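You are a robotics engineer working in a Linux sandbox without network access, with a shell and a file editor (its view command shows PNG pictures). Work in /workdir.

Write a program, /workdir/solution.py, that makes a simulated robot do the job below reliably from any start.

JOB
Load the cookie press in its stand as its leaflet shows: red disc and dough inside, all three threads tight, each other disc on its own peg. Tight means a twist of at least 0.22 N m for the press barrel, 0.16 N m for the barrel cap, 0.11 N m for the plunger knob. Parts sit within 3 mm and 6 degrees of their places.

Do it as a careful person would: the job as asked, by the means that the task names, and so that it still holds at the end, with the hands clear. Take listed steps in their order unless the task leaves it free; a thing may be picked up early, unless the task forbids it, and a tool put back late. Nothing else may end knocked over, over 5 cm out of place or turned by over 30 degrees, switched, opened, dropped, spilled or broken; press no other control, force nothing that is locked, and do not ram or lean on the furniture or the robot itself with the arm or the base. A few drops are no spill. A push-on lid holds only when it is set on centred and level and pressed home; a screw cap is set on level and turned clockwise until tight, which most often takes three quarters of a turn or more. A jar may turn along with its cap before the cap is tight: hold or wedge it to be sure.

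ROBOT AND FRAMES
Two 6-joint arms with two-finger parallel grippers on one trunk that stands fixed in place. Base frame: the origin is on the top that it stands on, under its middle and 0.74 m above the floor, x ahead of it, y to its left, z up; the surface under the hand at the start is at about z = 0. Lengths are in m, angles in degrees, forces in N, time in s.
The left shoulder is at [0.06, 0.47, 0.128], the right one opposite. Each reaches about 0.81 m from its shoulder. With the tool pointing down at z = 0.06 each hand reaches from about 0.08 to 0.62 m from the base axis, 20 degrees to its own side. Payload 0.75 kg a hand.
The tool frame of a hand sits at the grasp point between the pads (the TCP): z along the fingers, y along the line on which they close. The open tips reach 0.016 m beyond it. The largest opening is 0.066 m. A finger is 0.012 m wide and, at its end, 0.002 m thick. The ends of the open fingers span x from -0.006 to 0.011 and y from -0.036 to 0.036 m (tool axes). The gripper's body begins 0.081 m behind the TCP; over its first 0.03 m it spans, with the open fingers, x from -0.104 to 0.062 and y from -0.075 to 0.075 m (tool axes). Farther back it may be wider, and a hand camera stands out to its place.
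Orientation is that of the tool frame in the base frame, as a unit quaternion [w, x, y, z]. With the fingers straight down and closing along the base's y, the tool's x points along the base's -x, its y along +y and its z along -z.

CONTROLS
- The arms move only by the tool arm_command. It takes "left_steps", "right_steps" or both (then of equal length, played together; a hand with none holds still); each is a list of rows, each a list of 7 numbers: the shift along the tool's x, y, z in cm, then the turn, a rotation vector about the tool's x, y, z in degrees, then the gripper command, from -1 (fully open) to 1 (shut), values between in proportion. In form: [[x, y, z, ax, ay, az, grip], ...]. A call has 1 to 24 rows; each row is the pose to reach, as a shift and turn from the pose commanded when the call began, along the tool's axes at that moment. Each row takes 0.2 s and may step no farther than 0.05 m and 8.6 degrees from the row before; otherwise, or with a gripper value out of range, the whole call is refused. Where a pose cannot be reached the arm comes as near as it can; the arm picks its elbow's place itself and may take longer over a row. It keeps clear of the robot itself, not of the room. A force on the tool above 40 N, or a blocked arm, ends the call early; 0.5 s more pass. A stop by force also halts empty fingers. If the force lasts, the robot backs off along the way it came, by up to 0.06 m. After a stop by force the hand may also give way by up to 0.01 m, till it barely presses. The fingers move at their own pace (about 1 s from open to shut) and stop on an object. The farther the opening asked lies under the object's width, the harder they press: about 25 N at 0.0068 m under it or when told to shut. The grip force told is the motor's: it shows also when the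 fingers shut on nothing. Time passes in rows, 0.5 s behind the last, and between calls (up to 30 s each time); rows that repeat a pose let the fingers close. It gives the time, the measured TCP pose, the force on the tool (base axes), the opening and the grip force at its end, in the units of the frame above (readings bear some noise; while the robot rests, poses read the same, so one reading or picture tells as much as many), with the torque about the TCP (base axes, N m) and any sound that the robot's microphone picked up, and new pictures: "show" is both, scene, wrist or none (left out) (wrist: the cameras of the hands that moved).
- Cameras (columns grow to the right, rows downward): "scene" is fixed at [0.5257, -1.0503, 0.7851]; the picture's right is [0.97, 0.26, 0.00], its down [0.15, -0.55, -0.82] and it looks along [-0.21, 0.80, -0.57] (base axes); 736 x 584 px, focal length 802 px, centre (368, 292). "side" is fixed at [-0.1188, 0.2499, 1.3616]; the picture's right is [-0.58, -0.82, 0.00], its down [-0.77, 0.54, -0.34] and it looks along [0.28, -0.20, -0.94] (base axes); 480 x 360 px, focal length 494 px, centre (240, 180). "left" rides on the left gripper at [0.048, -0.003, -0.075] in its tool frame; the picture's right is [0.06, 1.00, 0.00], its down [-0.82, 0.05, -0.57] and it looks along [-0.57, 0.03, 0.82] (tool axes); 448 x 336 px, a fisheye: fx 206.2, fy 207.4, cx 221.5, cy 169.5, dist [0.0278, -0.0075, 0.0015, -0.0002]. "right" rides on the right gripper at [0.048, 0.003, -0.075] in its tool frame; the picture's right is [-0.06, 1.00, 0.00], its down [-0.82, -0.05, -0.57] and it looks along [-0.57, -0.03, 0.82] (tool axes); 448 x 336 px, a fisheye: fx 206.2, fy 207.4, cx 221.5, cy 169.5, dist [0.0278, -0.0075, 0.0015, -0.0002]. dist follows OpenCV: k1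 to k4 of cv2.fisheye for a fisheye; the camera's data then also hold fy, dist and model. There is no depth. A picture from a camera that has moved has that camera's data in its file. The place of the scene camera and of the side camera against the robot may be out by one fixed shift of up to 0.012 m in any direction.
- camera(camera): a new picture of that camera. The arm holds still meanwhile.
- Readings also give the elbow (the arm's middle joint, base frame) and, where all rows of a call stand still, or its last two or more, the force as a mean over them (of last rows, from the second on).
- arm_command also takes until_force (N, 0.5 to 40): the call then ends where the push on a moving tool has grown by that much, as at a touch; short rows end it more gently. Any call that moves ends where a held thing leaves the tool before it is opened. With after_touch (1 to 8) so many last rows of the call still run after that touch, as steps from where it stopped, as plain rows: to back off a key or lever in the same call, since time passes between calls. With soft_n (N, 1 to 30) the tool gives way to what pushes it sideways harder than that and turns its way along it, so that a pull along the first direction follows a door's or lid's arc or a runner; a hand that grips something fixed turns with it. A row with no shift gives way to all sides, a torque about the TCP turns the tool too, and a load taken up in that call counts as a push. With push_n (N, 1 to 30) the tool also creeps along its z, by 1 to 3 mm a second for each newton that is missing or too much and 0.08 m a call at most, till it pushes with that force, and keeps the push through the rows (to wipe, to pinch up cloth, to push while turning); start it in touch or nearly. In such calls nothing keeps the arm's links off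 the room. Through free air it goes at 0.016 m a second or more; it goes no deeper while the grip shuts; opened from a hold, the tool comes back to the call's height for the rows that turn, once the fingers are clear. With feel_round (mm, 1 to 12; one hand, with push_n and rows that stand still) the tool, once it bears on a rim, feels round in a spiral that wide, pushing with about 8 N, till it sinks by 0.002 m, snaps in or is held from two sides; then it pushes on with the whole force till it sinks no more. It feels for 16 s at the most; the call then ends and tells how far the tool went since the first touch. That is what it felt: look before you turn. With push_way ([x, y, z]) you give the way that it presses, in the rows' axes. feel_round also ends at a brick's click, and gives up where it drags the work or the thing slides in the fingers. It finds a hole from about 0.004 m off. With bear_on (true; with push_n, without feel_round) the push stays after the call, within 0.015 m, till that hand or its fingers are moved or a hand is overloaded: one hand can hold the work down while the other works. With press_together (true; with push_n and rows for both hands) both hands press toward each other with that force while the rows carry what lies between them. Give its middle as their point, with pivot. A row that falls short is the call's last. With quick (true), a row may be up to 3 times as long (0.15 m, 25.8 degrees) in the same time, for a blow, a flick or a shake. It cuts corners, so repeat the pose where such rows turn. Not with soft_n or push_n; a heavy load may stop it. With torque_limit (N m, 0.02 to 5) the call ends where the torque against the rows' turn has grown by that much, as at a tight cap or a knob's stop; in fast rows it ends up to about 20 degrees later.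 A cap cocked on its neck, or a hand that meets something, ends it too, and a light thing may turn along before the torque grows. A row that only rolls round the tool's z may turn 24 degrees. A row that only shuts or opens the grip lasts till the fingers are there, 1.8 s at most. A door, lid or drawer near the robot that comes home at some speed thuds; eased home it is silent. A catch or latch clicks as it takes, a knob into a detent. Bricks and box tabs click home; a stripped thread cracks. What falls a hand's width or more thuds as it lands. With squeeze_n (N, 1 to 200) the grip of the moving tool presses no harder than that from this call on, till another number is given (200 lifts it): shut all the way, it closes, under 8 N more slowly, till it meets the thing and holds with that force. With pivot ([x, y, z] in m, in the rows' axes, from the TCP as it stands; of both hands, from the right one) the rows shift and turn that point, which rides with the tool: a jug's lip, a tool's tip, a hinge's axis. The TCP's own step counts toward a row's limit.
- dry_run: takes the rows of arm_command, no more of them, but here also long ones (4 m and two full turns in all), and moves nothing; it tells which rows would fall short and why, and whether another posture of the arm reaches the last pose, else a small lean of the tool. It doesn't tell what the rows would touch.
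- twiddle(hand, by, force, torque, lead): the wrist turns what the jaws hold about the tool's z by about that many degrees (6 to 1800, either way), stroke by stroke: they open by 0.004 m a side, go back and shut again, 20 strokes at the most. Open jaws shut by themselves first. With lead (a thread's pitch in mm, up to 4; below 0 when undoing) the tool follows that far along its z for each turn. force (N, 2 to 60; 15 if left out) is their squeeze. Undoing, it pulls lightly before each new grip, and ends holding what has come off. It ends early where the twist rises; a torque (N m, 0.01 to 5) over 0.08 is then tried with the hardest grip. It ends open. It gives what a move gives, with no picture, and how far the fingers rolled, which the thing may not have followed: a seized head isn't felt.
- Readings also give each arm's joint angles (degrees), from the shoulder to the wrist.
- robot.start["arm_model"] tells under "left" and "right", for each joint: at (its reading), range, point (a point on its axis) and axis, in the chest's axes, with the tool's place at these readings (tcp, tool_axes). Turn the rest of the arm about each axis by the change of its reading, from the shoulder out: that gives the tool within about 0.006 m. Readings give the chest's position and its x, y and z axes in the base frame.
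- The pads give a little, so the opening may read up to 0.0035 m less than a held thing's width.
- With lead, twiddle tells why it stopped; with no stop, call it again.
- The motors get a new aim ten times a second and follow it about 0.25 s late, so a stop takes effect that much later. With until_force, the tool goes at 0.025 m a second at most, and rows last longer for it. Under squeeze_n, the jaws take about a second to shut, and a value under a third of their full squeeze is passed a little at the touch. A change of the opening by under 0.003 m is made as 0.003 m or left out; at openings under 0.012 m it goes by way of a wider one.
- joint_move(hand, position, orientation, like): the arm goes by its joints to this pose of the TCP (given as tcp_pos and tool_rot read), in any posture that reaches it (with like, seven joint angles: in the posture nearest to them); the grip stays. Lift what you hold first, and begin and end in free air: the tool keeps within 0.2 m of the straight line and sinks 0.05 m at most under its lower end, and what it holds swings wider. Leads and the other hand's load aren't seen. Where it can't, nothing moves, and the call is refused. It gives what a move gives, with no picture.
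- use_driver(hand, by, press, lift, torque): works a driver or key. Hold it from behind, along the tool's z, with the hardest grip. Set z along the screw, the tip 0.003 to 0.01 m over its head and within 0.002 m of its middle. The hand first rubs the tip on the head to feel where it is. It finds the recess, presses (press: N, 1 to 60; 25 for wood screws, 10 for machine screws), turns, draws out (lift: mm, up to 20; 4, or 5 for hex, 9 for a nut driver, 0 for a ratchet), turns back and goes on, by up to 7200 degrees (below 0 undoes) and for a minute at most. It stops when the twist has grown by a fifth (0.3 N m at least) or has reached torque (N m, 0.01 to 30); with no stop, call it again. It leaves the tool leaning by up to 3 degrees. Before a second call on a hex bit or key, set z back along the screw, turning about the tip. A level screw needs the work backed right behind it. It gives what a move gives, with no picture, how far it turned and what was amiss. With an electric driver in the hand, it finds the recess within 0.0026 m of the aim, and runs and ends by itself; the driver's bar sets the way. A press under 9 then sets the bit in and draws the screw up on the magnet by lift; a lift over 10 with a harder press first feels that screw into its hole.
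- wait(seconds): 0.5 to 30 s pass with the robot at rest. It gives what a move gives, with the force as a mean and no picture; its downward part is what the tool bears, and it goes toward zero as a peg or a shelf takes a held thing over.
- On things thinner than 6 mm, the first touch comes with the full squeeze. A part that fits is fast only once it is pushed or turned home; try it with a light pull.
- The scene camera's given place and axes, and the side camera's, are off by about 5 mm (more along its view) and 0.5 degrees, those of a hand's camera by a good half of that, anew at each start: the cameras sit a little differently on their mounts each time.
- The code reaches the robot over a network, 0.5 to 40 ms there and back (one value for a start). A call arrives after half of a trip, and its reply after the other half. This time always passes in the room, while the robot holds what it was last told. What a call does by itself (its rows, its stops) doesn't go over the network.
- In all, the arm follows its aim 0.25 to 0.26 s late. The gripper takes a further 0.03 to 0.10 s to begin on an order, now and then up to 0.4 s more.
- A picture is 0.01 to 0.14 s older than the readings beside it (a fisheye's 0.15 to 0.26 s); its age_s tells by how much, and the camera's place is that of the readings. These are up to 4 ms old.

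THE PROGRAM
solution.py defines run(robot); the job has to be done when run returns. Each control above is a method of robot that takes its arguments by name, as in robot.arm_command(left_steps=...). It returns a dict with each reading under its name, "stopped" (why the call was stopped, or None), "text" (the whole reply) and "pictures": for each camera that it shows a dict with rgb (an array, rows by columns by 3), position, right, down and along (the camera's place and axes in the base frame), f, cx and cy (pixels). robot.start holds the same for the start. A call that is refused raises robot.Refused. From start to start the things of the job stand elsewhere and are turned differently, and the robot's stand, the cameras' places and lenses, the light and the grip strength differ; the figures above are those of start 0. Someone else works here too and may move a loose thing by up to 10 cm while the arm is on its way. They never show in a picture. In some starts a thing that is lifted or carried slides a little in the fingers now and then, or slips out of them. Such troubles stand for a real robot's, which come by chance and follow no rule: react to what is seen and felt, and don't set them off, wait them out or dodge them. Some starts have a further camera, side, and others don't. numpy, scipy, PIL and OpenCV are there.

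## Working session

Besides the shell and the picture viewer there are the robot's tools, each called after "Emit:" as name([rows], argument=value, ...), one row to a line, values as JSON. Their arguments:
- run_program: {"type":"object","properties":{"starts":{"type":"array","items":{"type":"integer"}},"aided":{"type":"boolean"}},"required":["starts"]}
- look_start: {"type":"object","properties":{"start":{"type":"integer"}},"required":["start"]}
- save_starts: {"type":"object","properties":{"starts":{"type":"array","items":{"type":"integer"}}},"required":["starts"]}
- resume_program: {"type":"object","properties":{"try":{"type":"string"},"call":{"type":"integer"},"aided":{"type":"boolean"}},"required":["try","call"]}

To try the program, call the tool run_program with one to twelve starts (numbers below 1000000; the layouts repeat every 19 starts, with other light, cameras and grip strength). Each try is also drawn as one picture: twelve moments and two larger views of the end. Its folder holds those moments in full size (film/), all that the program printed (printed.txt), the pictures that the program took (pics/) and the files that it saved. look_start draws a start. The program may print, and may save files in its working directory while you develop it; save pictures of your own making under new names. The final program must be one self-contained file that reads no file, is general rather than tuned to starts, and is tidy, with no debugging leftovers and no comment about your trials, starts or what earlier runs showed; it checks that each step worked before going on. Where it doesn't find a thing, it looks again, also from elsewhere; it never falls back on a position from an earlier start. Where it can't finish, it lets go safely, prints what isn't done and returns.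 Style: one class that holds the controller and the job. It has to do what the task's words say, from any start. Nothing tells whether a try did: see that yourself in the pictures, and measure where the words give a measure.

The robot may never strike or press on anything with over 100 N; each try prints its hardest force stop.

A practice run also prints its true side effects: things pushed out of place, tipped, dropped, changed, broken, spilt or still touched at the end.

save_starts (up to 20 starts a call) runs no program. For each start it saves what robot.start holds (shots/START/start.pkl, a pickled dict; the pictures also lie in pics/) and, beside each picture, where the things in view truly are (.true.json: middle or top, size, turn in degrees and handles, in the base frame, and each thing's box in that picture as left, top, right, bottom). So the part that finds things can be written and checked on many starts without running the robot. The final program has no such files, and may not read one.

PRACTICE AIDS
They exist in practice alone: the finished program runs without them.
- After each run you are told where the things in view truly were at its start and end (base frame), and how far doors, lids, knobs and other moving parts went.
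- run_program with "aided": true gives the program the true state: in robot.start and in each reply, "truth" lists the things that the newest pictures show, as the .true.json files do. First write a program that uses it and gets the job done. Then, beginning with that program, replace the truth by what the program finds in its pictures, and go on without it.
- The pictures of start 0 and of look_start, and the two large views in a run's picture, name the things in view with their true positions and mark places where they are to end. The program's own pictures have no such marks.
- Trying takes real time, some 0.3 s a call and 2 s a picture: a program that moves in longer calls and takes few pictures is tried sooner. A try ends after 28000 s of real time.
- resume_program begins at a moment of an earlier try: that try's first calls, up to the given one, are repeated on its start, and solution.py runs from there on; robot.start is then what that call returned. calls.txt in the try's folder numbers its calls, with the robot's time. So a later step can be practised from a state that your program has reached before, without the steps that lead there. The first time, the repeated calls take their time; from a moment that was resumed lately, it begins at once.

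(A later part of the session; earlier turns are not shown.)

Emit:
resume_program(try="055_start6", call=961, aided=true)

```text
start 6: the program ran to its end; ended at 1470 s after 140 calls; force stops 0; side effects: none; picture: runs/057_start6/film.png
truly, at the start (base frame, m): press stand middle [0.321, -0.058, 0.028], turned 16.0 degrees; nose ring middle [0.04, 0.137, 0.01], turned 18.0 degrees; blue disc middle [0.088, -0.23, 0.016], turned -97.0 degrees; red disc middle [0.161, -0.239, 0.016], turned -97.0 degrees; green disc middle [0.235, -0.248, 0.016], turned -97.0 degrees; yellow disc middle [0.308, -0.256, 0.016], turned -97.0 degrees; chilled dough log middle [0.241, 0.235, 0.034], turned -85.0 degrees; press plunger middle [0.418, 0.242, 0.045], turned -28.0 degrees; press barrel middle [0.222, 0.378, 0.026], turned -125.0 degrees; barrel cap middle [0.381, 0.114, 0.009], turned -34.0 degrees; plunger knob middle [0.113, -0.035, 0.016], turned -75.0 degrees; white saucer middle [0.241, 0.235, 0.007], turned -85.0 degrees; ribbed drainer middle [0.198, -0.243, 0.007], turned -97.0 degrees; press leaflet middle [0.576, -0.017, 0.133], turned -90.0 degrees
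truly, at the end (base frame, m): press stand middle [0.322, -0.06, 0.028], turned 16.0 degrees; nose ring middle [0.256, -0.079, 0.032], turned 21.0 degrees; blue disc middle [0.088, -0.23, 0.016], turned -97.0 degrees; green disc middle [0.235, -0.248, 0.016], turned -97.0 degrees; yellow disc middle [0.308, -0.256, 0.016], turned -97.0 degrees; chilled dough log middle [0.256, -0.08, 0.061], turned -131.0 degrees; press plunger middle [0.256, -0.079, 0.136], turned -39.0 degrees; press barrel middle [0.256, -0.079, 0.081], turned 51.0 degrees; barrel cap middle [0.256, -0.079, 0.128], turned 99.0 degrees; plunger knob middle [0.256, -0.079, 0.185], turned -65.0 degrees; ribbed drainer middle [0.198, -0.243, 0.007], turned -97.0 degrees; white saucer middle [0.241, 0.235, 0.007], turned -85.0 degrees; press leaflet middle [0.576, -0.017, 0.133], turned -90.0 degrees
rel 26 p -160
   [964] sight cap 0.82/46 0.84/45 err [ 6.7 -0.7 -1. ] tilt 0.1
rel 26 p -160 knob z194 t0 y174 barrel z31 t0 y56
depth 0.01 [ 1.7  1.5 -0. ] 0.011
    lag [1.0, 0.7, 0.6, 0.8, 1.1, 0.9, 0.8, 0.7, 0.7, 0.7] M 8.4 H 8.4 gap 0.0112 0.0387
    rel 26 p 171 knob z195 t1 y145 barrel z31 t0 y56 [0.2, -1.3, 0.3] [-0.7, -1.6, -1.2]
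depth -0.012 [ 0.8 -0.2 -1.2] 0.0059
    lag [0.9, 0.8, 1.0, 1.0, 1.1, 1.0, 1.0, 1.2, 1.1, 1.2] M 10.1 H 10.7 gap 0.0054 0.0387
    rel 26 p 142 knob z196 t1 y116 barrel z31 t1 y54 [1.8, -4.6, 0.1] [-1.3, 2.0, 0.1]
depth -0.02 [-0.8  0.2  0.3] 0.0038
    lag [1.2, 0.9, 0.8, 0.9, 0.8, 1.0, 1.0, 1.0, 1.1, 0.9] M 11.1 H 8.3 gap 0.0034 0.0387
    rel 26 p 112 knob z196 t2 y86 barrel z31 t2 y54 [1.1, -1.9, 0.0] [-1.0, -0.2, 3.2]
depth -0.026 [ 1.3 -0.5  0.1] 0.0026
    lag [1.1, 0.9, 1.1, 0.9, 1.1, 0.6, 1.1, 1.2, 1.2, 1.1] M 10.6 H 12.9 gap 0.002 0.0387
    rel 26 p 82 knob z196 t2 y56 barrel z31 t2 y54 [0.8, -0.8, -0.7] [-0.8, 2.5, 4.9]
depth -0.031 [ 0.8 -0.5  0.3] 0.0014
    lag [1.0, 1.0, 0.9, 1.1, 1.1, 1.1, 1.3, 1.3, 0.9, 0.9] M 14.6 H 11.3 gap 0.0011 0.0387
    rel 26 p 52 knob z195 t2 y26 barrel z31 t1 y54 [1.3, -3.1, 0.0] [-0.8, 2.5, 5.1]
depth -0.036 [ 1.8 -0.4 -0.9] 0.0004
    lag [0.9, 0.9, 0.8, 0.6, 0.8, 0.8, 0.7, 2.0, 1.7, 2.0] M 13.9 H 12.1 gap 0.0 0.0387
    rel 26 p 23 knob z195 t1 y-3 barrel z31 t1 y53 [0.1, 0.4, 0.3] [0.2, 0.2, 0.5]
depth -0.031 [ 1.5 -0.9 -0.6] 0.0019
    lag [0.9, 1.1, 0.8, 1.2, 1.0, 0.9, 0.7, 1.1, 1.2, 1.1] M 8.9 H 10.9 gap 0.0012 0.0387
    rel 26 p -8 knob z196 t1 y-34 barrel z31 t1 y51 [0.8, -2.4, -0.7] [-0.9, 0.7, 2.4]
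depth -0.026 [ 3.  -1.5  0. ] 0.0027
    lag [0.6, 0.7, 0.7, 0.9, 1.2, 1.0, 0.9, 0.6, 1.0, 0.9] M 9.7 H 11.9 gap 0.0021 0.0387
    rel 26 p -38 knob z195 t0 y-64 barrel z31 t1 y51 [1.1, 0.4, 0.9] [-1.9, 0.0, -3.2]
rel 26 p -39 knob z169 t0 y-65 barrel z31 t0 y51
real 332.88006591796875
```

```bash
cd /workdir && ls && wc -l src/* && cat src/a_head.py && cat src/g_job.py
```

```text
build.py
core.py
devbase.py
dv.py
e1.py
e2.py
e3.py
e4.py
e5.py
e6.py
e7.py
e7b.py
e8.py
ed.py
ef.py
lib0.py
lib1.py
lib2.py
mont.py
p1.py
pics
runs
shots
solution.py
src
start0
t1.py
t10.py
t11.py
t12.py
t13.py
t14.py
t15.py
t16.py
t17.py
t18.py
t19.py
t2.py
t20.py
t21.py
t22.py
t23.py
t24.py
t25.py
t26.py
t27.py
t28.py
t29.py
t3.py
t30.py
t31.py
t32.py
t33.py
t34.py
t35.py
t36.py
t37.py
t38.py
t39.py
t4.py
t40.py
t41.py
t42.py
t43.py
t44.py
t45.py
t46.py
t5.py
t6.py
t7.py
t8.py
t9.py
v
x1.py
x2.py
  200 src/a_head.py
  278 src/b_vision.py
   51 src/b_vision2.py
  356 src/c_motion.py
  144 src/d_see.py
  178 src/d_see2.py
   24 src/e_hands.py
  270 src/e_hands2.py
  146 src/f_screw.py
   59 src/g_job.py
    4 src/z_run.py
 1710 total
"""Load the cookie press as its leaflet shows.

The leaflet's order is: nose ring into the stand, red disc into the ring, barrel, dough,
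plunger, cap, knob, and last the blue, green and yellow discs onto their pegs.

The arms' readings are some degrees off, so each arm first calibrates itself on the stand,
whose shape is known. Parts are then found and measured with the hand cameras. Lengths are
in metres and angles in radians; poses are 4 x 4 matrices in the base frame.
"""
from contextlib import suppress
from itertools import product
from types import SimpleNamespace

import cv2
import numpy as np
from scipy.optimize import least_squares
from scipy.spatial.transform import Rotation

DEG = np.pi / 180
UP = np.array([0.0, 0.0, 1.0])

# The arm: its six joints among the seven that are read, and its gripper.
JOINTS = [0, 1, 3, 4, 5, 6]
OPENING = 0.066
PAD = np.array([0.004, 0, 0.010])
TURNING_PAD = np.array([0.001, 0, 0.010])
CAMERA = np.array([0.048, 0, -0.075])
LEAST_BEND = 9 * DEG
# How far each joint rests from its aim after a falling and after a rising move: with no load,
# and for each metre of the lever on which the arm's weight acts.
BARE_LAG = np.array([[0.2, 0.2, 0.55, 0.2, 0.3, 0.25], [-0.2, -0.28, -0.03, -0.25, -0.18, -0.25]]) * DEG
LOAD_LAG = np.array([[0, 4.3, 1.7, 3.5, 3.8, 0], [0, 1.5, 0, 3.5, 0.4, 0]]) * DEG
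# Spheres (x, y, z, radius) in the tool frame; a finger's y counts from its pad.
FINGER_SPHERES = np.array([[4, 2, 10, 4], [2, 7, -8, 9], [0, 13, -28, 16], [8, 17, -50, 20], [-14, 17, -55, 18]]) / 1e3
BODY_SPHERES = np.array([[-6, y, -98, 28] for y in (-50, -25, 0, 25, 50)] + [
    [49, 0, -78, 15], [-85, 0, -112, 31], [-48, 0, -125, 25], [0, 0, -145, 40], [0, 0, -195, 40]]) / 1e3
FINGER_OUTLINE = np.array([[9, 0, 15], [-1, 0, 15], [-27, 7, -52], [-32, 8, -75], [-32, 90, -80], [20, 90, -80],
                           [25, 32, -57], [27, 26, -44], [19.5, 25, -37.5]]) / 1e3
MAST_SPHERES = np.array([[0, 0, 20, 55], [0, 0, 70, 45]] + [[-0.3 * z, 0, 90 + z, 28] for z in range(20, 420, 30)]) / 1e3

# The stand, with x from its well to its end peg.
STAND_HALF = np.array([0.115, 0.065])
STAND_TOP = 0.026
WELL_X, WELL_RADIUS, WELL_FLOOR = -0.068, 0.032, 0.022
BOSS_RADIUS, BOSS_TOP, PEG_TOP = 0.014, 0.0365, 0.055
PEGS = {"blue": (0.012, 0.032), "green": (0.012, -0.032), "yellow": (0.076, 0.0)}

# The parts, in the leaflet's order. A part's frame sits in the middle of its foot, with z along
# its axis. The pads take it at `grip`, where it is `width` wide, and part to `opening` to let go.
# Over the table, its foot meets what receives it at `rim`, is let go at `release` and rests at `seat`.
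PARTS = {name: SimpleNamespace(receiver=receiver, **dict(zip(
    ("radius", "height", "grip", "width", "opening", "rim", "release", "seat"), np.array(sizes) / 1e3)))
    for name, receiver, *sizes in (
        ("ring", "stand", 31, 20, 14, 62, 66, 26, 22, 22),
        ("red", "ring", 26, 6, 6, 52, 58, 42, 41, 25),
        ("barrel", "ring", 26.5, 100, 65, 53, 66, 42, 36, 36),
        ("dough", "barrel", 21.5, 60, 52, 41, 56, 131, 91, 31),
        ("plunger", "barrel", 23, 90, 68, 12, 40, 131, 91, 91),
        ("cap", "barrel", 31, 17, 9, 62, 66, 131, 124, 124),
        ("knob", "plunger", 20, 31, 21, 40, 56, 181, 177, 177),
        ("blue", "stand", 26, 6, 5, 52, 58, 55, 38, 38),
        ("green", "stand", 26, 6, 5, 52, 58, 55, 38, 38),
        ("yellow", "stand", 26, 6, 5, 52, 58, 55, 38, 38))}
# The turned parts' outlines, as radius and height in mm from foot to top.
PROFILES = {
    "dough": [(18, 0), (21.2, 2.5), (21.3, 57.5), (18, 60)],
    "plunger": [(23, 0), (23, 7), (5.8, 7.5), (5.8, 75.5), (3.6, 77.5), (3.6, 88.5), (2.6, 89.6)],
    "cap": [(30.4, 0), (30.4, 16), (29.6, 17)],
    "knob": [(10.4, 0), (10.5, 9), (18.4, 14), (19.9, 24), (15.8, 29.8)],
    **{name: [(25.2, 0), (25.9, 1), (25.9, 5), (25.2, 6)] for name in ("red", *PEGS)}}
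SAUCER_FLOOR, DRAINER_TOP = 0.004, 0.013
DOUGH_SQUEEZE = 4
# The cap's foot is at this height when its hole meets the tip of the plunger's rod.
ROD_ENTRY = 0.167

# While one hand turns a part by `grip` till its wrist reads `torque`, which allows for the joints'
# friction, the other keeps `base` from turning along, at `height`. Tight, the part rests at `seat`.
THREADS = {
    "barrel": SimpleNamespace(grip=0.085, turns=1.5, seat=0.031, torque=0.33, base="ring", height=0.038, leans=(45, 55, 65)),
    "cap": SimpleNamespace(grip=0.009, turns=1.5, seat=0.119, torque=0.26, base="barrel", height=0.085, leans=(70, 78, 85)),
    "knob": SimpleNamespace(grip=0.021, turns=6.0, seat=0.170, torque=0.17, base="plunger", height=0.148, leans=(85, -85))}

# How far a first guess may be off, as three shifts and three turns: for a thing that lies loose, one
# that sits in the stand, one just put there that is upright or cocked, and one between the pads (tool axes).
LOOSE = (0.005, 0.005, 1e-4, 1e-4, 1e-4, 0.1)
SEATED = (0.003, 0.003, 0.0007, 0.01, 0.01, 1e-4)
UPRIGHT = (0.001, 0.001, 0.004, 0.005, 0.005, 1e-4)
COCKED = (0.001, 0.001, 0.004, 0.06, 0.06, 1e-4)
GRIPPED = (0.002, 0.0005, 0.002, 0.01, 0.08, 0.01)

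# The leaflet leans away from the robot; its frame sits in the middle of its foot.
LEAFLET_HALF_WIDTH, LEAFLET_DEPTH, LEAFLET_HEIGHT = 0.21, 0.193, 0.265

# The parts of the table on which things are looked for: least and greatest x and y.
TABLE = np.array([[-0.04, -0.46], [0.66, 0.52]])
LEAFLET_AREA = np.array([[0.33, -0.22], [0.65, 0.22]])
# How far ahead and to either side the arms may go.
ROOM = (0.73, 0.59)


class Trouble(Exception):
    """A step did not go as planned."""


# ---------------------------------------------------------------- geometry

def pose(position=(0, 0, 0), rotation=None):
    result = np.eye(4)
    result[:3, 3] = position
    if rotation is not None:
        result[:3, :3] = rotation
    return result


def turn(vector):
    """Rotation matrix of a rotation vector."""
    return cv2.Rodrigues(np.asarray(vector, float))[0]


def turn_y(angle):
    c, s = np.cos(angle), np.sin(angle)
    return np.array([[c, 0, s], [0, 1, 0], [-s, 0, c]])


def turn_z(angle):
    c, s = np.cos(angle), np.sin(angle)
    return np.array([[c, -s, 0], [s, c, 0], [0, 0, 1]])


def nudge(x):
    """Pose of a shift x[:3] and a rotation vector x[3:]."""
    return pose(x[:3], turn(x[3:]))


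def as_nudge(frame):
    return np.r_[frame[:3, 3], Rotation.from_matrix(frame[:3, :3]).as_rotvec()]


def inverse(frame):
    return pose(-frame[:3, :3].T @ frame[:3, 3], frame[:3, :3].T)


def apply(frame, points):
    return np.asarray(points) @ frame[:3, :3].T + frame[:3, 3]


def shifted(frame, shift):
    return pose(frame[:3, 3] + shift, frame[:3, :3])


def heading(vector):
    return np.arctan2(vector[1], vector[0])


def length(vector):
    return np.linalg.norm(vector, axis=-1)


def wrapped(angle):
    return (angle + np.pi) % (2 * np.pi) - np.pi


def pointing(yaw, pitch=0.0):
    """Tool axes with the fingers down, leaning by `pitch` toward the heading `yaw`."""
    return turn_z(yaw) @ turn_y(np.pi - pitch)


def grasp_frame(height, lean, pad=PAD):
    """A part's frame in the tool frame, when the pads hold it at `height` and lean from its axis."""
    axes = pointing(0, lean)
    return inverse(pose(height * UP - axes @ pad, axes))


def on_table(x, y, yaw=0.0, z=0.0):
    return pose((x, y, z), turn_z(yaw))


def about(point, vector):
    """The motion that turns everything about a point by a rotation vector."""
    return pose(point, turn(vector)) @ pose(-point)


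def middle(name, frame):
    return apply(frame, PARTS[name].height / 2 * UP)


def tilt(frame):
    return np.arccos(np.clip(frame[2, 2], -1, 1))


END_FOR_END = pose(PARTS["barrel"].height * UP, turn_y(np.pi))


def resting_poses(name):
    """The ways in which a loose part may rest over the origin, each with the headings that differ."""
    part = PARTS[name]
    if name == "barrel":
        return [(pose((-part.height / 2, 0, part.radius), turn_y(np.pi / 2)), np.arange(0, 180, 7.5) * DEG)]
    heights = (SAUCER_FLOOR, 0) if name == "dough" else (DRAINER_TOP, 0) if name == "red" or name in PEGS else (0,)
    return [(pose(z * UP), (0,)) for z in heights]

    # ------------------------------------------------------------ the job

    def put(self, name):
        """Take a part, bring it to its place and see that it sits there."""
        if name in self.lost or name not in self.places:
            arm = min(self.arms, key=lambda each: length(self.tool(each)[:3, 3] - self.places.get(name, self.stand)[:3, 3]))
            last = self.places.get(name)
            if last is not None and self.on_stand(last):
                if self.is_seated(arm, name):
                    return self.placed.append(name)
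                self.places[name] = last
            self.search(arm, name)
        arm = self.take(name)
        self.insert(arm)
        if not self.is_seated(arm, name):
            if np.allclose(self.places[name], self.home(name, PARTS[name].seat)):
                self.lose(name)
            raise Trouble(f"the {name} part does not sit in its place")
        self.placed.append(name)

    def recover(self):
        """Free both hands."""
        for arm in self.arms:
            if arm.held:
                self.set_down(arm)
            self.set_fingers(arm, OPENING)

    def attempt(self, step, *arguments):
        """Do a step, and after trouble free the hands and begin it again."""
        for attempts_left in range(7, -1, -1):
            try:
                self.recover()
                return step(*arguments)
            except (Trouble, self.robot.Refused) as trouble:
                if not attempts_left:
                    raise
                print(f"Trying again: {trouble}.")

    def load_press(self):
        self.attempt(self.calibrate)
        self.attempt(self.survey)
        for name in PARTS:
            self.attempt(self.put, name)
            if name in THREADS:
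                self.attempt(self.screw, name)

    def work(self):
        """Do the job; whatever comes of it, end with empty hands that are out of the way."""
        try:
            self.load_press()
        except (Trouble, self.robot.Refused) as trouble:
            print(f"Giving up: {trouble}.")
        for step, *arguments in ((self.recover,), *((self.park, arm) for arm in self.arms)):
            with suppress(Trouble, self.robot.Refused):
                step(*arguments)
        undone = [f"place the {name} part" for name in PARTS if name not in self.placed]
        undone += [f"tighten the {name} part" for name in THREADS if name not in self.tight]
        print(f"Not done: {', '.join(undone)}." if undone else "The cookie press is loaded.")
```

```bash
cd /workdir && cat src/f_screw.py && cat src/z_run.py && cat build.py && cat x2.py && cat e5.py
```

```text
    # ------------------------------------------------------------ screwing

    def sweeps(self, arm, name):
        """For a hand that turns a part: each lean with its postures in clockwise order, None where there is none."""
        frame = pose(self.places[name][:3, 3])
        for lean in np.array([0, 12, 22, 35]) * DEG:
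            grasp = grasp_frame(THREADS[name].grip, lean, TURNING_PAD)
            spins = self.bearing(arm, frame[:3, 3]) + np.arange(160, -161, -10) * DEG
            tools = [frame @ on_table(0, 0, spin) @ inverse(grasp) for spin in spins]
            postures = [self.solve(arm, tool) if self.solve(arm, shifted(tool, 0.035 * UP)) is not None else None for tool in tools]
            postures = [q if q is not None and abs(q[4]) > 20 * DEG
                        and self.clearance(arm, [q], ["arm", *self.placed], OPENING)[0] > 0.01 else None for q in postures]
            yield lean, postures

    def holds(self, arm, name):
        """The ways in which a hand can come in from the side and hold a thread's base."""
        thread = THREADS[name]
        frame = on_table(*self.places[name][:2, 3])
        for lean, aside in product(thread.leans, np.arange(-75, 76, 15) * DEG):
            yaw = self.bearing(arm, frame[:3, 3]) + aside
            tool = frame @ on_table(0, 0, yaw + np.pi * (lean < 0)) @ inverse(grasp_frame(thread.height, lean * DEG))
            back = turn_z(yaw) @ (-0.06, 0, 0.01)
            path = [self.solve(arm, shifted(tool, share * back)) for share in (0, 0.5, 1)]
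            if all(q is not None for q in path) and np.ptp(path, axis=0).max() < 45 * DEG:
                room = self.clearance(arm, path, ["arm", thread.base, "red", "dough"], PARTS[thread.base].opening, True).min()
                cost = 0.5 * abs(path[0][3]) + 6 * max(20 * DEG - abs(path[0][4]), 0) + 150 * max(0.012 - room, 0)
                if room > 0.001:
                    yield SimpleNamespace(arm=arm, tool=tool, back=back, q=path[0], cost=cost)

    def choose_screwing(self, name):
        """The holding hand's way in, and the turning hand's first posture and stroke beside it."""
        best = SimpleNamespace(cost=np.inf)
        for arm in self.arms:
            holds = list(self.holds(self.other(arm), name))
            for lean, postures in self.sweeps(arm, name):
                spheres = [None if q is None else self.spheres(arm, q, OPENING) for q in postures]
                for hold in holds:
                    others = self.spheres(hold.arm, hold.q, PARTS[THREADS[name].base].opening)
                    first = None
                    for k, own in enumerate(spheres):
                        if own is None or (length(own[:, None, :3] - others[:, :3]) - own[:, 3:] - others[:, 3]).min() < 0.01:
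                            first = None
                        elif first is None or np.abs(postures[k] - postures[k - 1]).max() > 25 * DEG:
                            first = k
                        elif k - first > 4 and (cost := hold.cost + 4 * lean + 25 / (k - first)) < best.cost:
                            best = SimpleNamespace(cost=cost, arm=arm, hold=hold, q=postures[first], stroke=(k - first) * 10 * DEG)
        if np.isinf(best.cost):
            raise Trouble(f"the hands cannot get at the {name} part together")
        return best

    def wind_up(self, arm, name, path):
        """Turn on step by step till the wrist feels the twist that is wanted.

        A stop on torque is of no use here: the hand runs past it and comes back, which loosens the thread.
        """
        twists = [0, 0]
        for q in path:
            self.follow(arm, [q], free=False)
            twists.append(self.reply[arm.name + "_wrist_torque"][2])
            if np.mean(twists[-3:]) > THREADS[name].torque:
                return True
        return False

    def stroke(self, arm, holder, name, tool, angle, winding):
        """Grip a part and turn it clockwise, briskly or `winding` it up. Returns whether the twist ended that.

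        The plunger's thin rod slips in the holding hand before the knob is tight, so the knob is
        wound up with a growing push: then the dough holds the plunger's head as well.
        """
        thread = THREADS[name]
        pitch = (PARTS[name].seat - thread.seat) / thread.turns / (2 * np.pi)
        if self.sink(arm, tool) > 0.004:
            raise Trouble(f"the fingers do not get round the {name} part")
        self.set_fingers(arm, 0)
        before = self.tool(arm)
        self.press(arm, 0.002)
        self.set_fingers(holder, 0)
        for hand, part in ((arm, name), (holder, thread.base)):
            if abs(hand.gap - PARTS[part].width + 0.001) > 0.004:
                raise Trouble(f"the {hand.name} hand does not hold the {part} part")
        axis, path = apply(before, (0, 0, TURNING_PAD[2])), [self.joints(arm)]
        for turned in np.linspace(0, angle, 2 + int(angle / ((4 if winding else 7) * DEG)))[1:]:
            push = np.interp(turned / DEG, (0, 30, 100), (0, 0.01, 0.023)) if winding and name == "knob" else 0
            goal = shifted(about(axis, -turned * UP) @ before, -(0.002 + pitch * turned + push) * UP)
            q = self.solve(arm, goal, path[-1], bend=0.5 * LEAST_BEND)
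            if q is None or np.abs(q - path[-1]).max() > 25 * DEG:
                break
            path.append(q)
        if winding:
            ended = self.wind_up(arm, name, path[1:])
        else:
            ended = "torque" in (self.follow(arm, path[1:], free=False, torque_limit=thread.torque) or "")
        turned = (heading(before[:3, 1]) - heading(self.tool(arm)[:3, 1]) + 10 * DEG) % (2 * np.pi) - 10 * DEG
        self.turns[name] += turned / (2 * np.pi)
        self.set_fingers(holder, PARTS[thread.base].opening)
        self.set_fingers(arm, OPENING)
        return ended

    def screw(self, name):
        """Bring one hand in to hold a thread's base while the other turns the part tight."""
        thread, mark = THREADS[name], "barrel" if name == "barrel" else "cap"
        plan = self.choose_screwing(name)
        arm, holder = plan.arm, plan.hold.arm
        self.park(arm)
        self.set_fingers(arm, OPENING)
        self.set_fingers(holder, PARTS[thread.base].opening)
        planned = self.places[name][:3, 3].copy()
        view = self.view_stand(holder, np.array([WELL_X, 0, thread.height]), (30, 15, 45, 0))
        shift = np.r_[self.sight_placed(view, mark) - planned[:2], 0]
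        if length(shift) > 0.008:
            raise Trouble(f"the {mark} part has moved")
        hold = shifted(plan.hold.tool, shift)
        self.travel(holder, self.solve(holder, shifted(hold, plan.hold.back)))
        try:
            for share in (0.7, 0):
                self.settle(holder, shifted(hold, share * plan.hold.back), back=0.2 * plan.hold.back)
            self.turn_tight(arm, holder, name, mark, plan.q, inverse(self.forward(arm, plan.q)) @ pose(planned), plan.stroke)
        finally:
            self.set_fingers(holder, PARTS[thread.base].opening)
            self.set_fingers(arm, OPENING)
            self.lift(arm, 0.03)
            self.glide(holder, shifted(hold, plan.hold.back), 0.01, free=False)
        self.places[name] = self.home(name, thread.seat)
        self.tight.append(name)

    def turn_tight(self, arm, holder, name, mark, q, grasp, angle):
        """Run a part down its thread stroke by stroke, and wind it up when it is near its seat."""
        thread, part = THREADS[name], PARTS[name]
        low = part.height - thread.grip + 0.012
        self.travel(arm, self.solve(arm, shifted(pose(self.places[name][:3, 3]) @ inverse(grasp), (low + 0.012) * UP), q))
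        stopped = False
        for _ in range(4 + int(max(thread.turns - self.turns[name], 0) * 2 * np.pi / angle + 1)):
            left = (thread.turns - self.turns[name]) * 2 * np.pi
            axis = self.sight_placed(self.without(self.look(arm), [name] if name != mark else []), mark)
            foot = np.interp(self.turns[name], (0, thread.turns), (part.seat, thread.seat))
            self.places[name] = on_table(*axis, z=self.stand[2, 3] + foot)
            tool = self.places[name] @ inverse(grasp)
            self.settle(arm, shifted(tool, low * UP), 0.0007 if name == "cap" else 0.0012)
            winding = stopped or left < 30 * DEG
            stopped = self.stroke(arm, holder, name, tool, min(angle, 100 * DEG if winding else left - 12 * DEG), winding)
            self.lift(arm, low + 0.012 - self.miss(arm, tool)[2])
            if winding and stopped:
                return
            self.swing(arm, self.solve(arm, shifted(tool, (low + 0.012) * UP), q))
        raise Trouble(f"the {name} part does not come tight")


def run(robot):
    CookiePressLoader(robot).work()
import sys,glob
parts=sorted(glob.glob('src/[a-y]_*.py'))
s=''.join(open(p).read() for p in parts)
open('core.py','w').write(s)
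if len(sys.argv)>1: s+='\n'+open('devbase.py').read()+''.join('\n'+open(f).read() for f in sys.argv[1:])
else: s+=open('src/z_run.py').read()
open('solution.py','w').write(s)

_fit=fit; FITLOG=[]
def fit(views,shape,frame,doubt,*a,**k):
    r=_fit(views,shape,frame,doubt,*a,**k); FITLOG.append(r); return r
def lastfits(n=2): return ' '.join(f'{r.share:.2f}/{r.visible:.0f}' for r in FITLOG[-n:])
class Job(Dev):
    def rel(s,name):
        t,st=s.true(name),s.true('stand')
        if not t or not st: return None
        F=on_table(*st['centre'][:2],st['yaw']*DEG); p=apply(inverse(F),t['centre'])[:2]-PEGS.get(name,(WELL_X,0))
        return f"{name} {(p*1000).round(1)} z{t['foot_top_z'][0]*1000:.0f} t{t['tilt']} y{t['yaw']:.0f}"
    def report(s,*names):
        s.robot.camera(camera='scene'); print('  TRUTH',' | '.join(str(s.rel(n)) for n in names or s.placed))
    def err(s,name,F):
        t,st=s.true(name),s.true('stand')
        if not t or F is None: return None
        return ((middle(name,F)-t['centre'])*1000).round(1)
    def sight(s,view,name,doubt):
        r=super().sight(view,name,doubt); s.views[-1]['tag']=name; s.views[-1]['seen']=r
        print(f'   [{s.robot.n}] sight',name,lastfits(),'err',s.err(name,r),'tilt',None if r is None else round(tilt(r)/DEG,1)); return r
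    def sight_held(s,arm):
        g=arm.grasp; r=super().sight_held(arm); n=arm.held; s.views[-1]['tag']='held'; s.views[-1]['seen']=s.places[n]; t=s.true(n)
        print(f'   [{s.robot.n}] held',n,lastfits(),'change',((apply(arm.grasp,PARTS[n].grip*UP)-apply(g,PARTS[n].grip*UP))*1000).round(1),round(length(arm.grasp[:3,2]-g[:3,2])/DEG,1),'err',s.err(n,s.places[n]),'foot',round(s.places[n][2,3]*1000,1),'tilt',round(tilt(s.places[n])/DEG,1),t and t['tilt'],'F',s.reply[arm.name+'_wrist_force']); return r
    def track_stand(s,view):
        r=super().track_stand(view); st=s.true('stand')
        print(f'   [{s.robot.n}] stand',r,lastfits(1),'err',((s.stand[:3,3]-[*st['centre'][:2],0])*1000).round(1),round(wrapped(heading(s.stand[:,0])-st['yaw']*DEG)/DEG,1)); return r
    def choose_grasp(s,name,frame,homeward=True):
        p=super().choose_grasp(name,frame,homeward)
        if sys._getframe(1).f_code.co_name=='take': print(' plan',name,round(p.cost,2),*(() if np.isinf(p.cost) else (p.arm.name,'lean',round(np.arctan2(-p.grasp[0,2],-p.grasp[2,2])/DEG))))
        return p
    def choose_screwing(s,name):
        p=super().choose_screwing(name); print(' plan screw',name,round(p.cost,2),p.arm.name,'lean',round(180-tilt(s.forward(p.arm,p.q))/DEG),'stroke',round(p.stroke/DEG),'holder',(p.hold.q/DEG).round(),'lean',round(180-tilt(p.hold.tool)/DEG)); return p
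    def stroke(s,arm,holder,name,tool,angle,winding):
        t=s.turns[name]; r=super().stroke(arm,holder,name,tool,angle,winding); x=s.robot.log[-3][3]; print(f'   [{s.robot.n}] stroke',round((s.turns[name]-t)*360),r,'wind',winding,'Fz',x[arm.name+'_wrist_force'][2],'Mz',x[arm.name+'_wrist_torque'][2],'gf',x[arm.name+'_gripper_force'],x[holder.name+'_gripper_force'],end=''); s.report(name,THREADS[name].base); return r
    def wind_up(s,arm,name,path):
        k=len(s.robot.log); r=super().wind_up(arm,name,path); L=[x[3] for x in s.robot.log[k:]]
        print('   wind',name,r,'M',[round(100*x[arm.name+'_wrist_torque'][2]) for x in L],'H',[round(-100*x[s.other(arm).name+'_wrist_torque'][2]) for x in L[-5:]],'F',[round(x[arm.name+'_wrist_force'][2]) for x in L[::3]]); return r
    def survey(s,*a):
        r=super().survey(*a); print(' survey missing',r,' '.join(f'{n}:{length(s.err(n,F)):.0f}' for n,F in s.places.items() if s.true(n))); return r
    def put(c,n):
        super().put(n); c.report(); c.checkpoint(n)
    def screw(c,n):
        super().screw(n); c.report(); c.checkpoint(n+'_tight')
    def sight_rod(s,arm):
        b=s.places['plunger'][:3,3].copy(); r=super().sight_rod(arm); print(f'   [{s.robot.n}] rod',lastfits(1),((r-b)*1e3).round(1),'err',s.err('plunger',s.places['plunger'])); return r
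    def stand_has_moved(s,arm):
        r=super().stand_has_moved(arm); print(f'   [{s.robot.n}] moved?',r,lastfits(1),((FITLOG[-1].pose-s.stand)[:3,3]*1e3).round(1)); return r
    def barrel_has_caught(s,arm):
        r=super().barrel_has_caught(arm); print(f'   [{s.robot.n}] caught?',r,lastfits(2),[round((f.pose[2,3]-s.stand[2,3])*1e3,1) for f in FITLOG[-2:]],s.rel('barrel')); return r
    def shows_seated(s,v,name):
        F=s.places[name]; r=super().shows_seated(v,name); x=''; s.views[-1]['tag']=name; s.views[-1]['seen']=s.places[name]
        if name in('red','dough'): x=[round(float(np.median(a)),2) for a in (tint(v,'red',s.home('red',.031),.019),tint(v,'red',s.home('red',.042),.03),tint(v,'wood',s.home('red',.091),.01))]
        else: x=' '.join(f"{f.share:.2f}/{f.visible:.0f}{((f.pose-F)[:3,3]*1e3).round(1)}t{tilt(f.pose)/DEG:.1f}" for f in (max(FITLOG[-4:-2],key=lambda e:e.support),max(FITLOG[-2:],key=lambda e:e.support)))
        print(f'   [{s.robot.n}] seated?',name,r,x); return r
    def search_stand(s,arm):
        print(f'   [{s.robot.n}] search_stand'); super().search_stand(arm); print('   found',lastfits(2))
    def load_press(c):
        if not c.arms[1].calibrated: c.attempt(c.calibrate); c.checkpoint('cal')
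        if not c.places: c.attempt(c.survey); c.checkpoint('survey')
        for n in PARTS:
            if n not in c.placed: c.attempt(c.put,n)
            if n in THREADS and n not in c.tight: c.attempt(c.screw,n)
def drive(c):
    t0=time.time(); out=sys.stdout; sys.stdout=open('log.txt','w',buffering=1)
    try: c.work(); c.report()
    except Exception: traceback.print_exc(file=sys.stdout,chain=False); c.checkpoint('fail')
    sys.stdout.close(); sys.stdout=out; c.dump(); L=open('log.txt').read().split('\n')
    print('\n'.join([l[:150] for l in L if l.startswith(('Trying','Giving','Not done','The cookie','REFUSED'))][:12]+[l[:400] for l in L[-2:-1]]))
    print('real',round(time.time()-t0),'calls',c.robot.n,'t',c.reply['t'])
def run(robot):
    drive(Job(robot))
```

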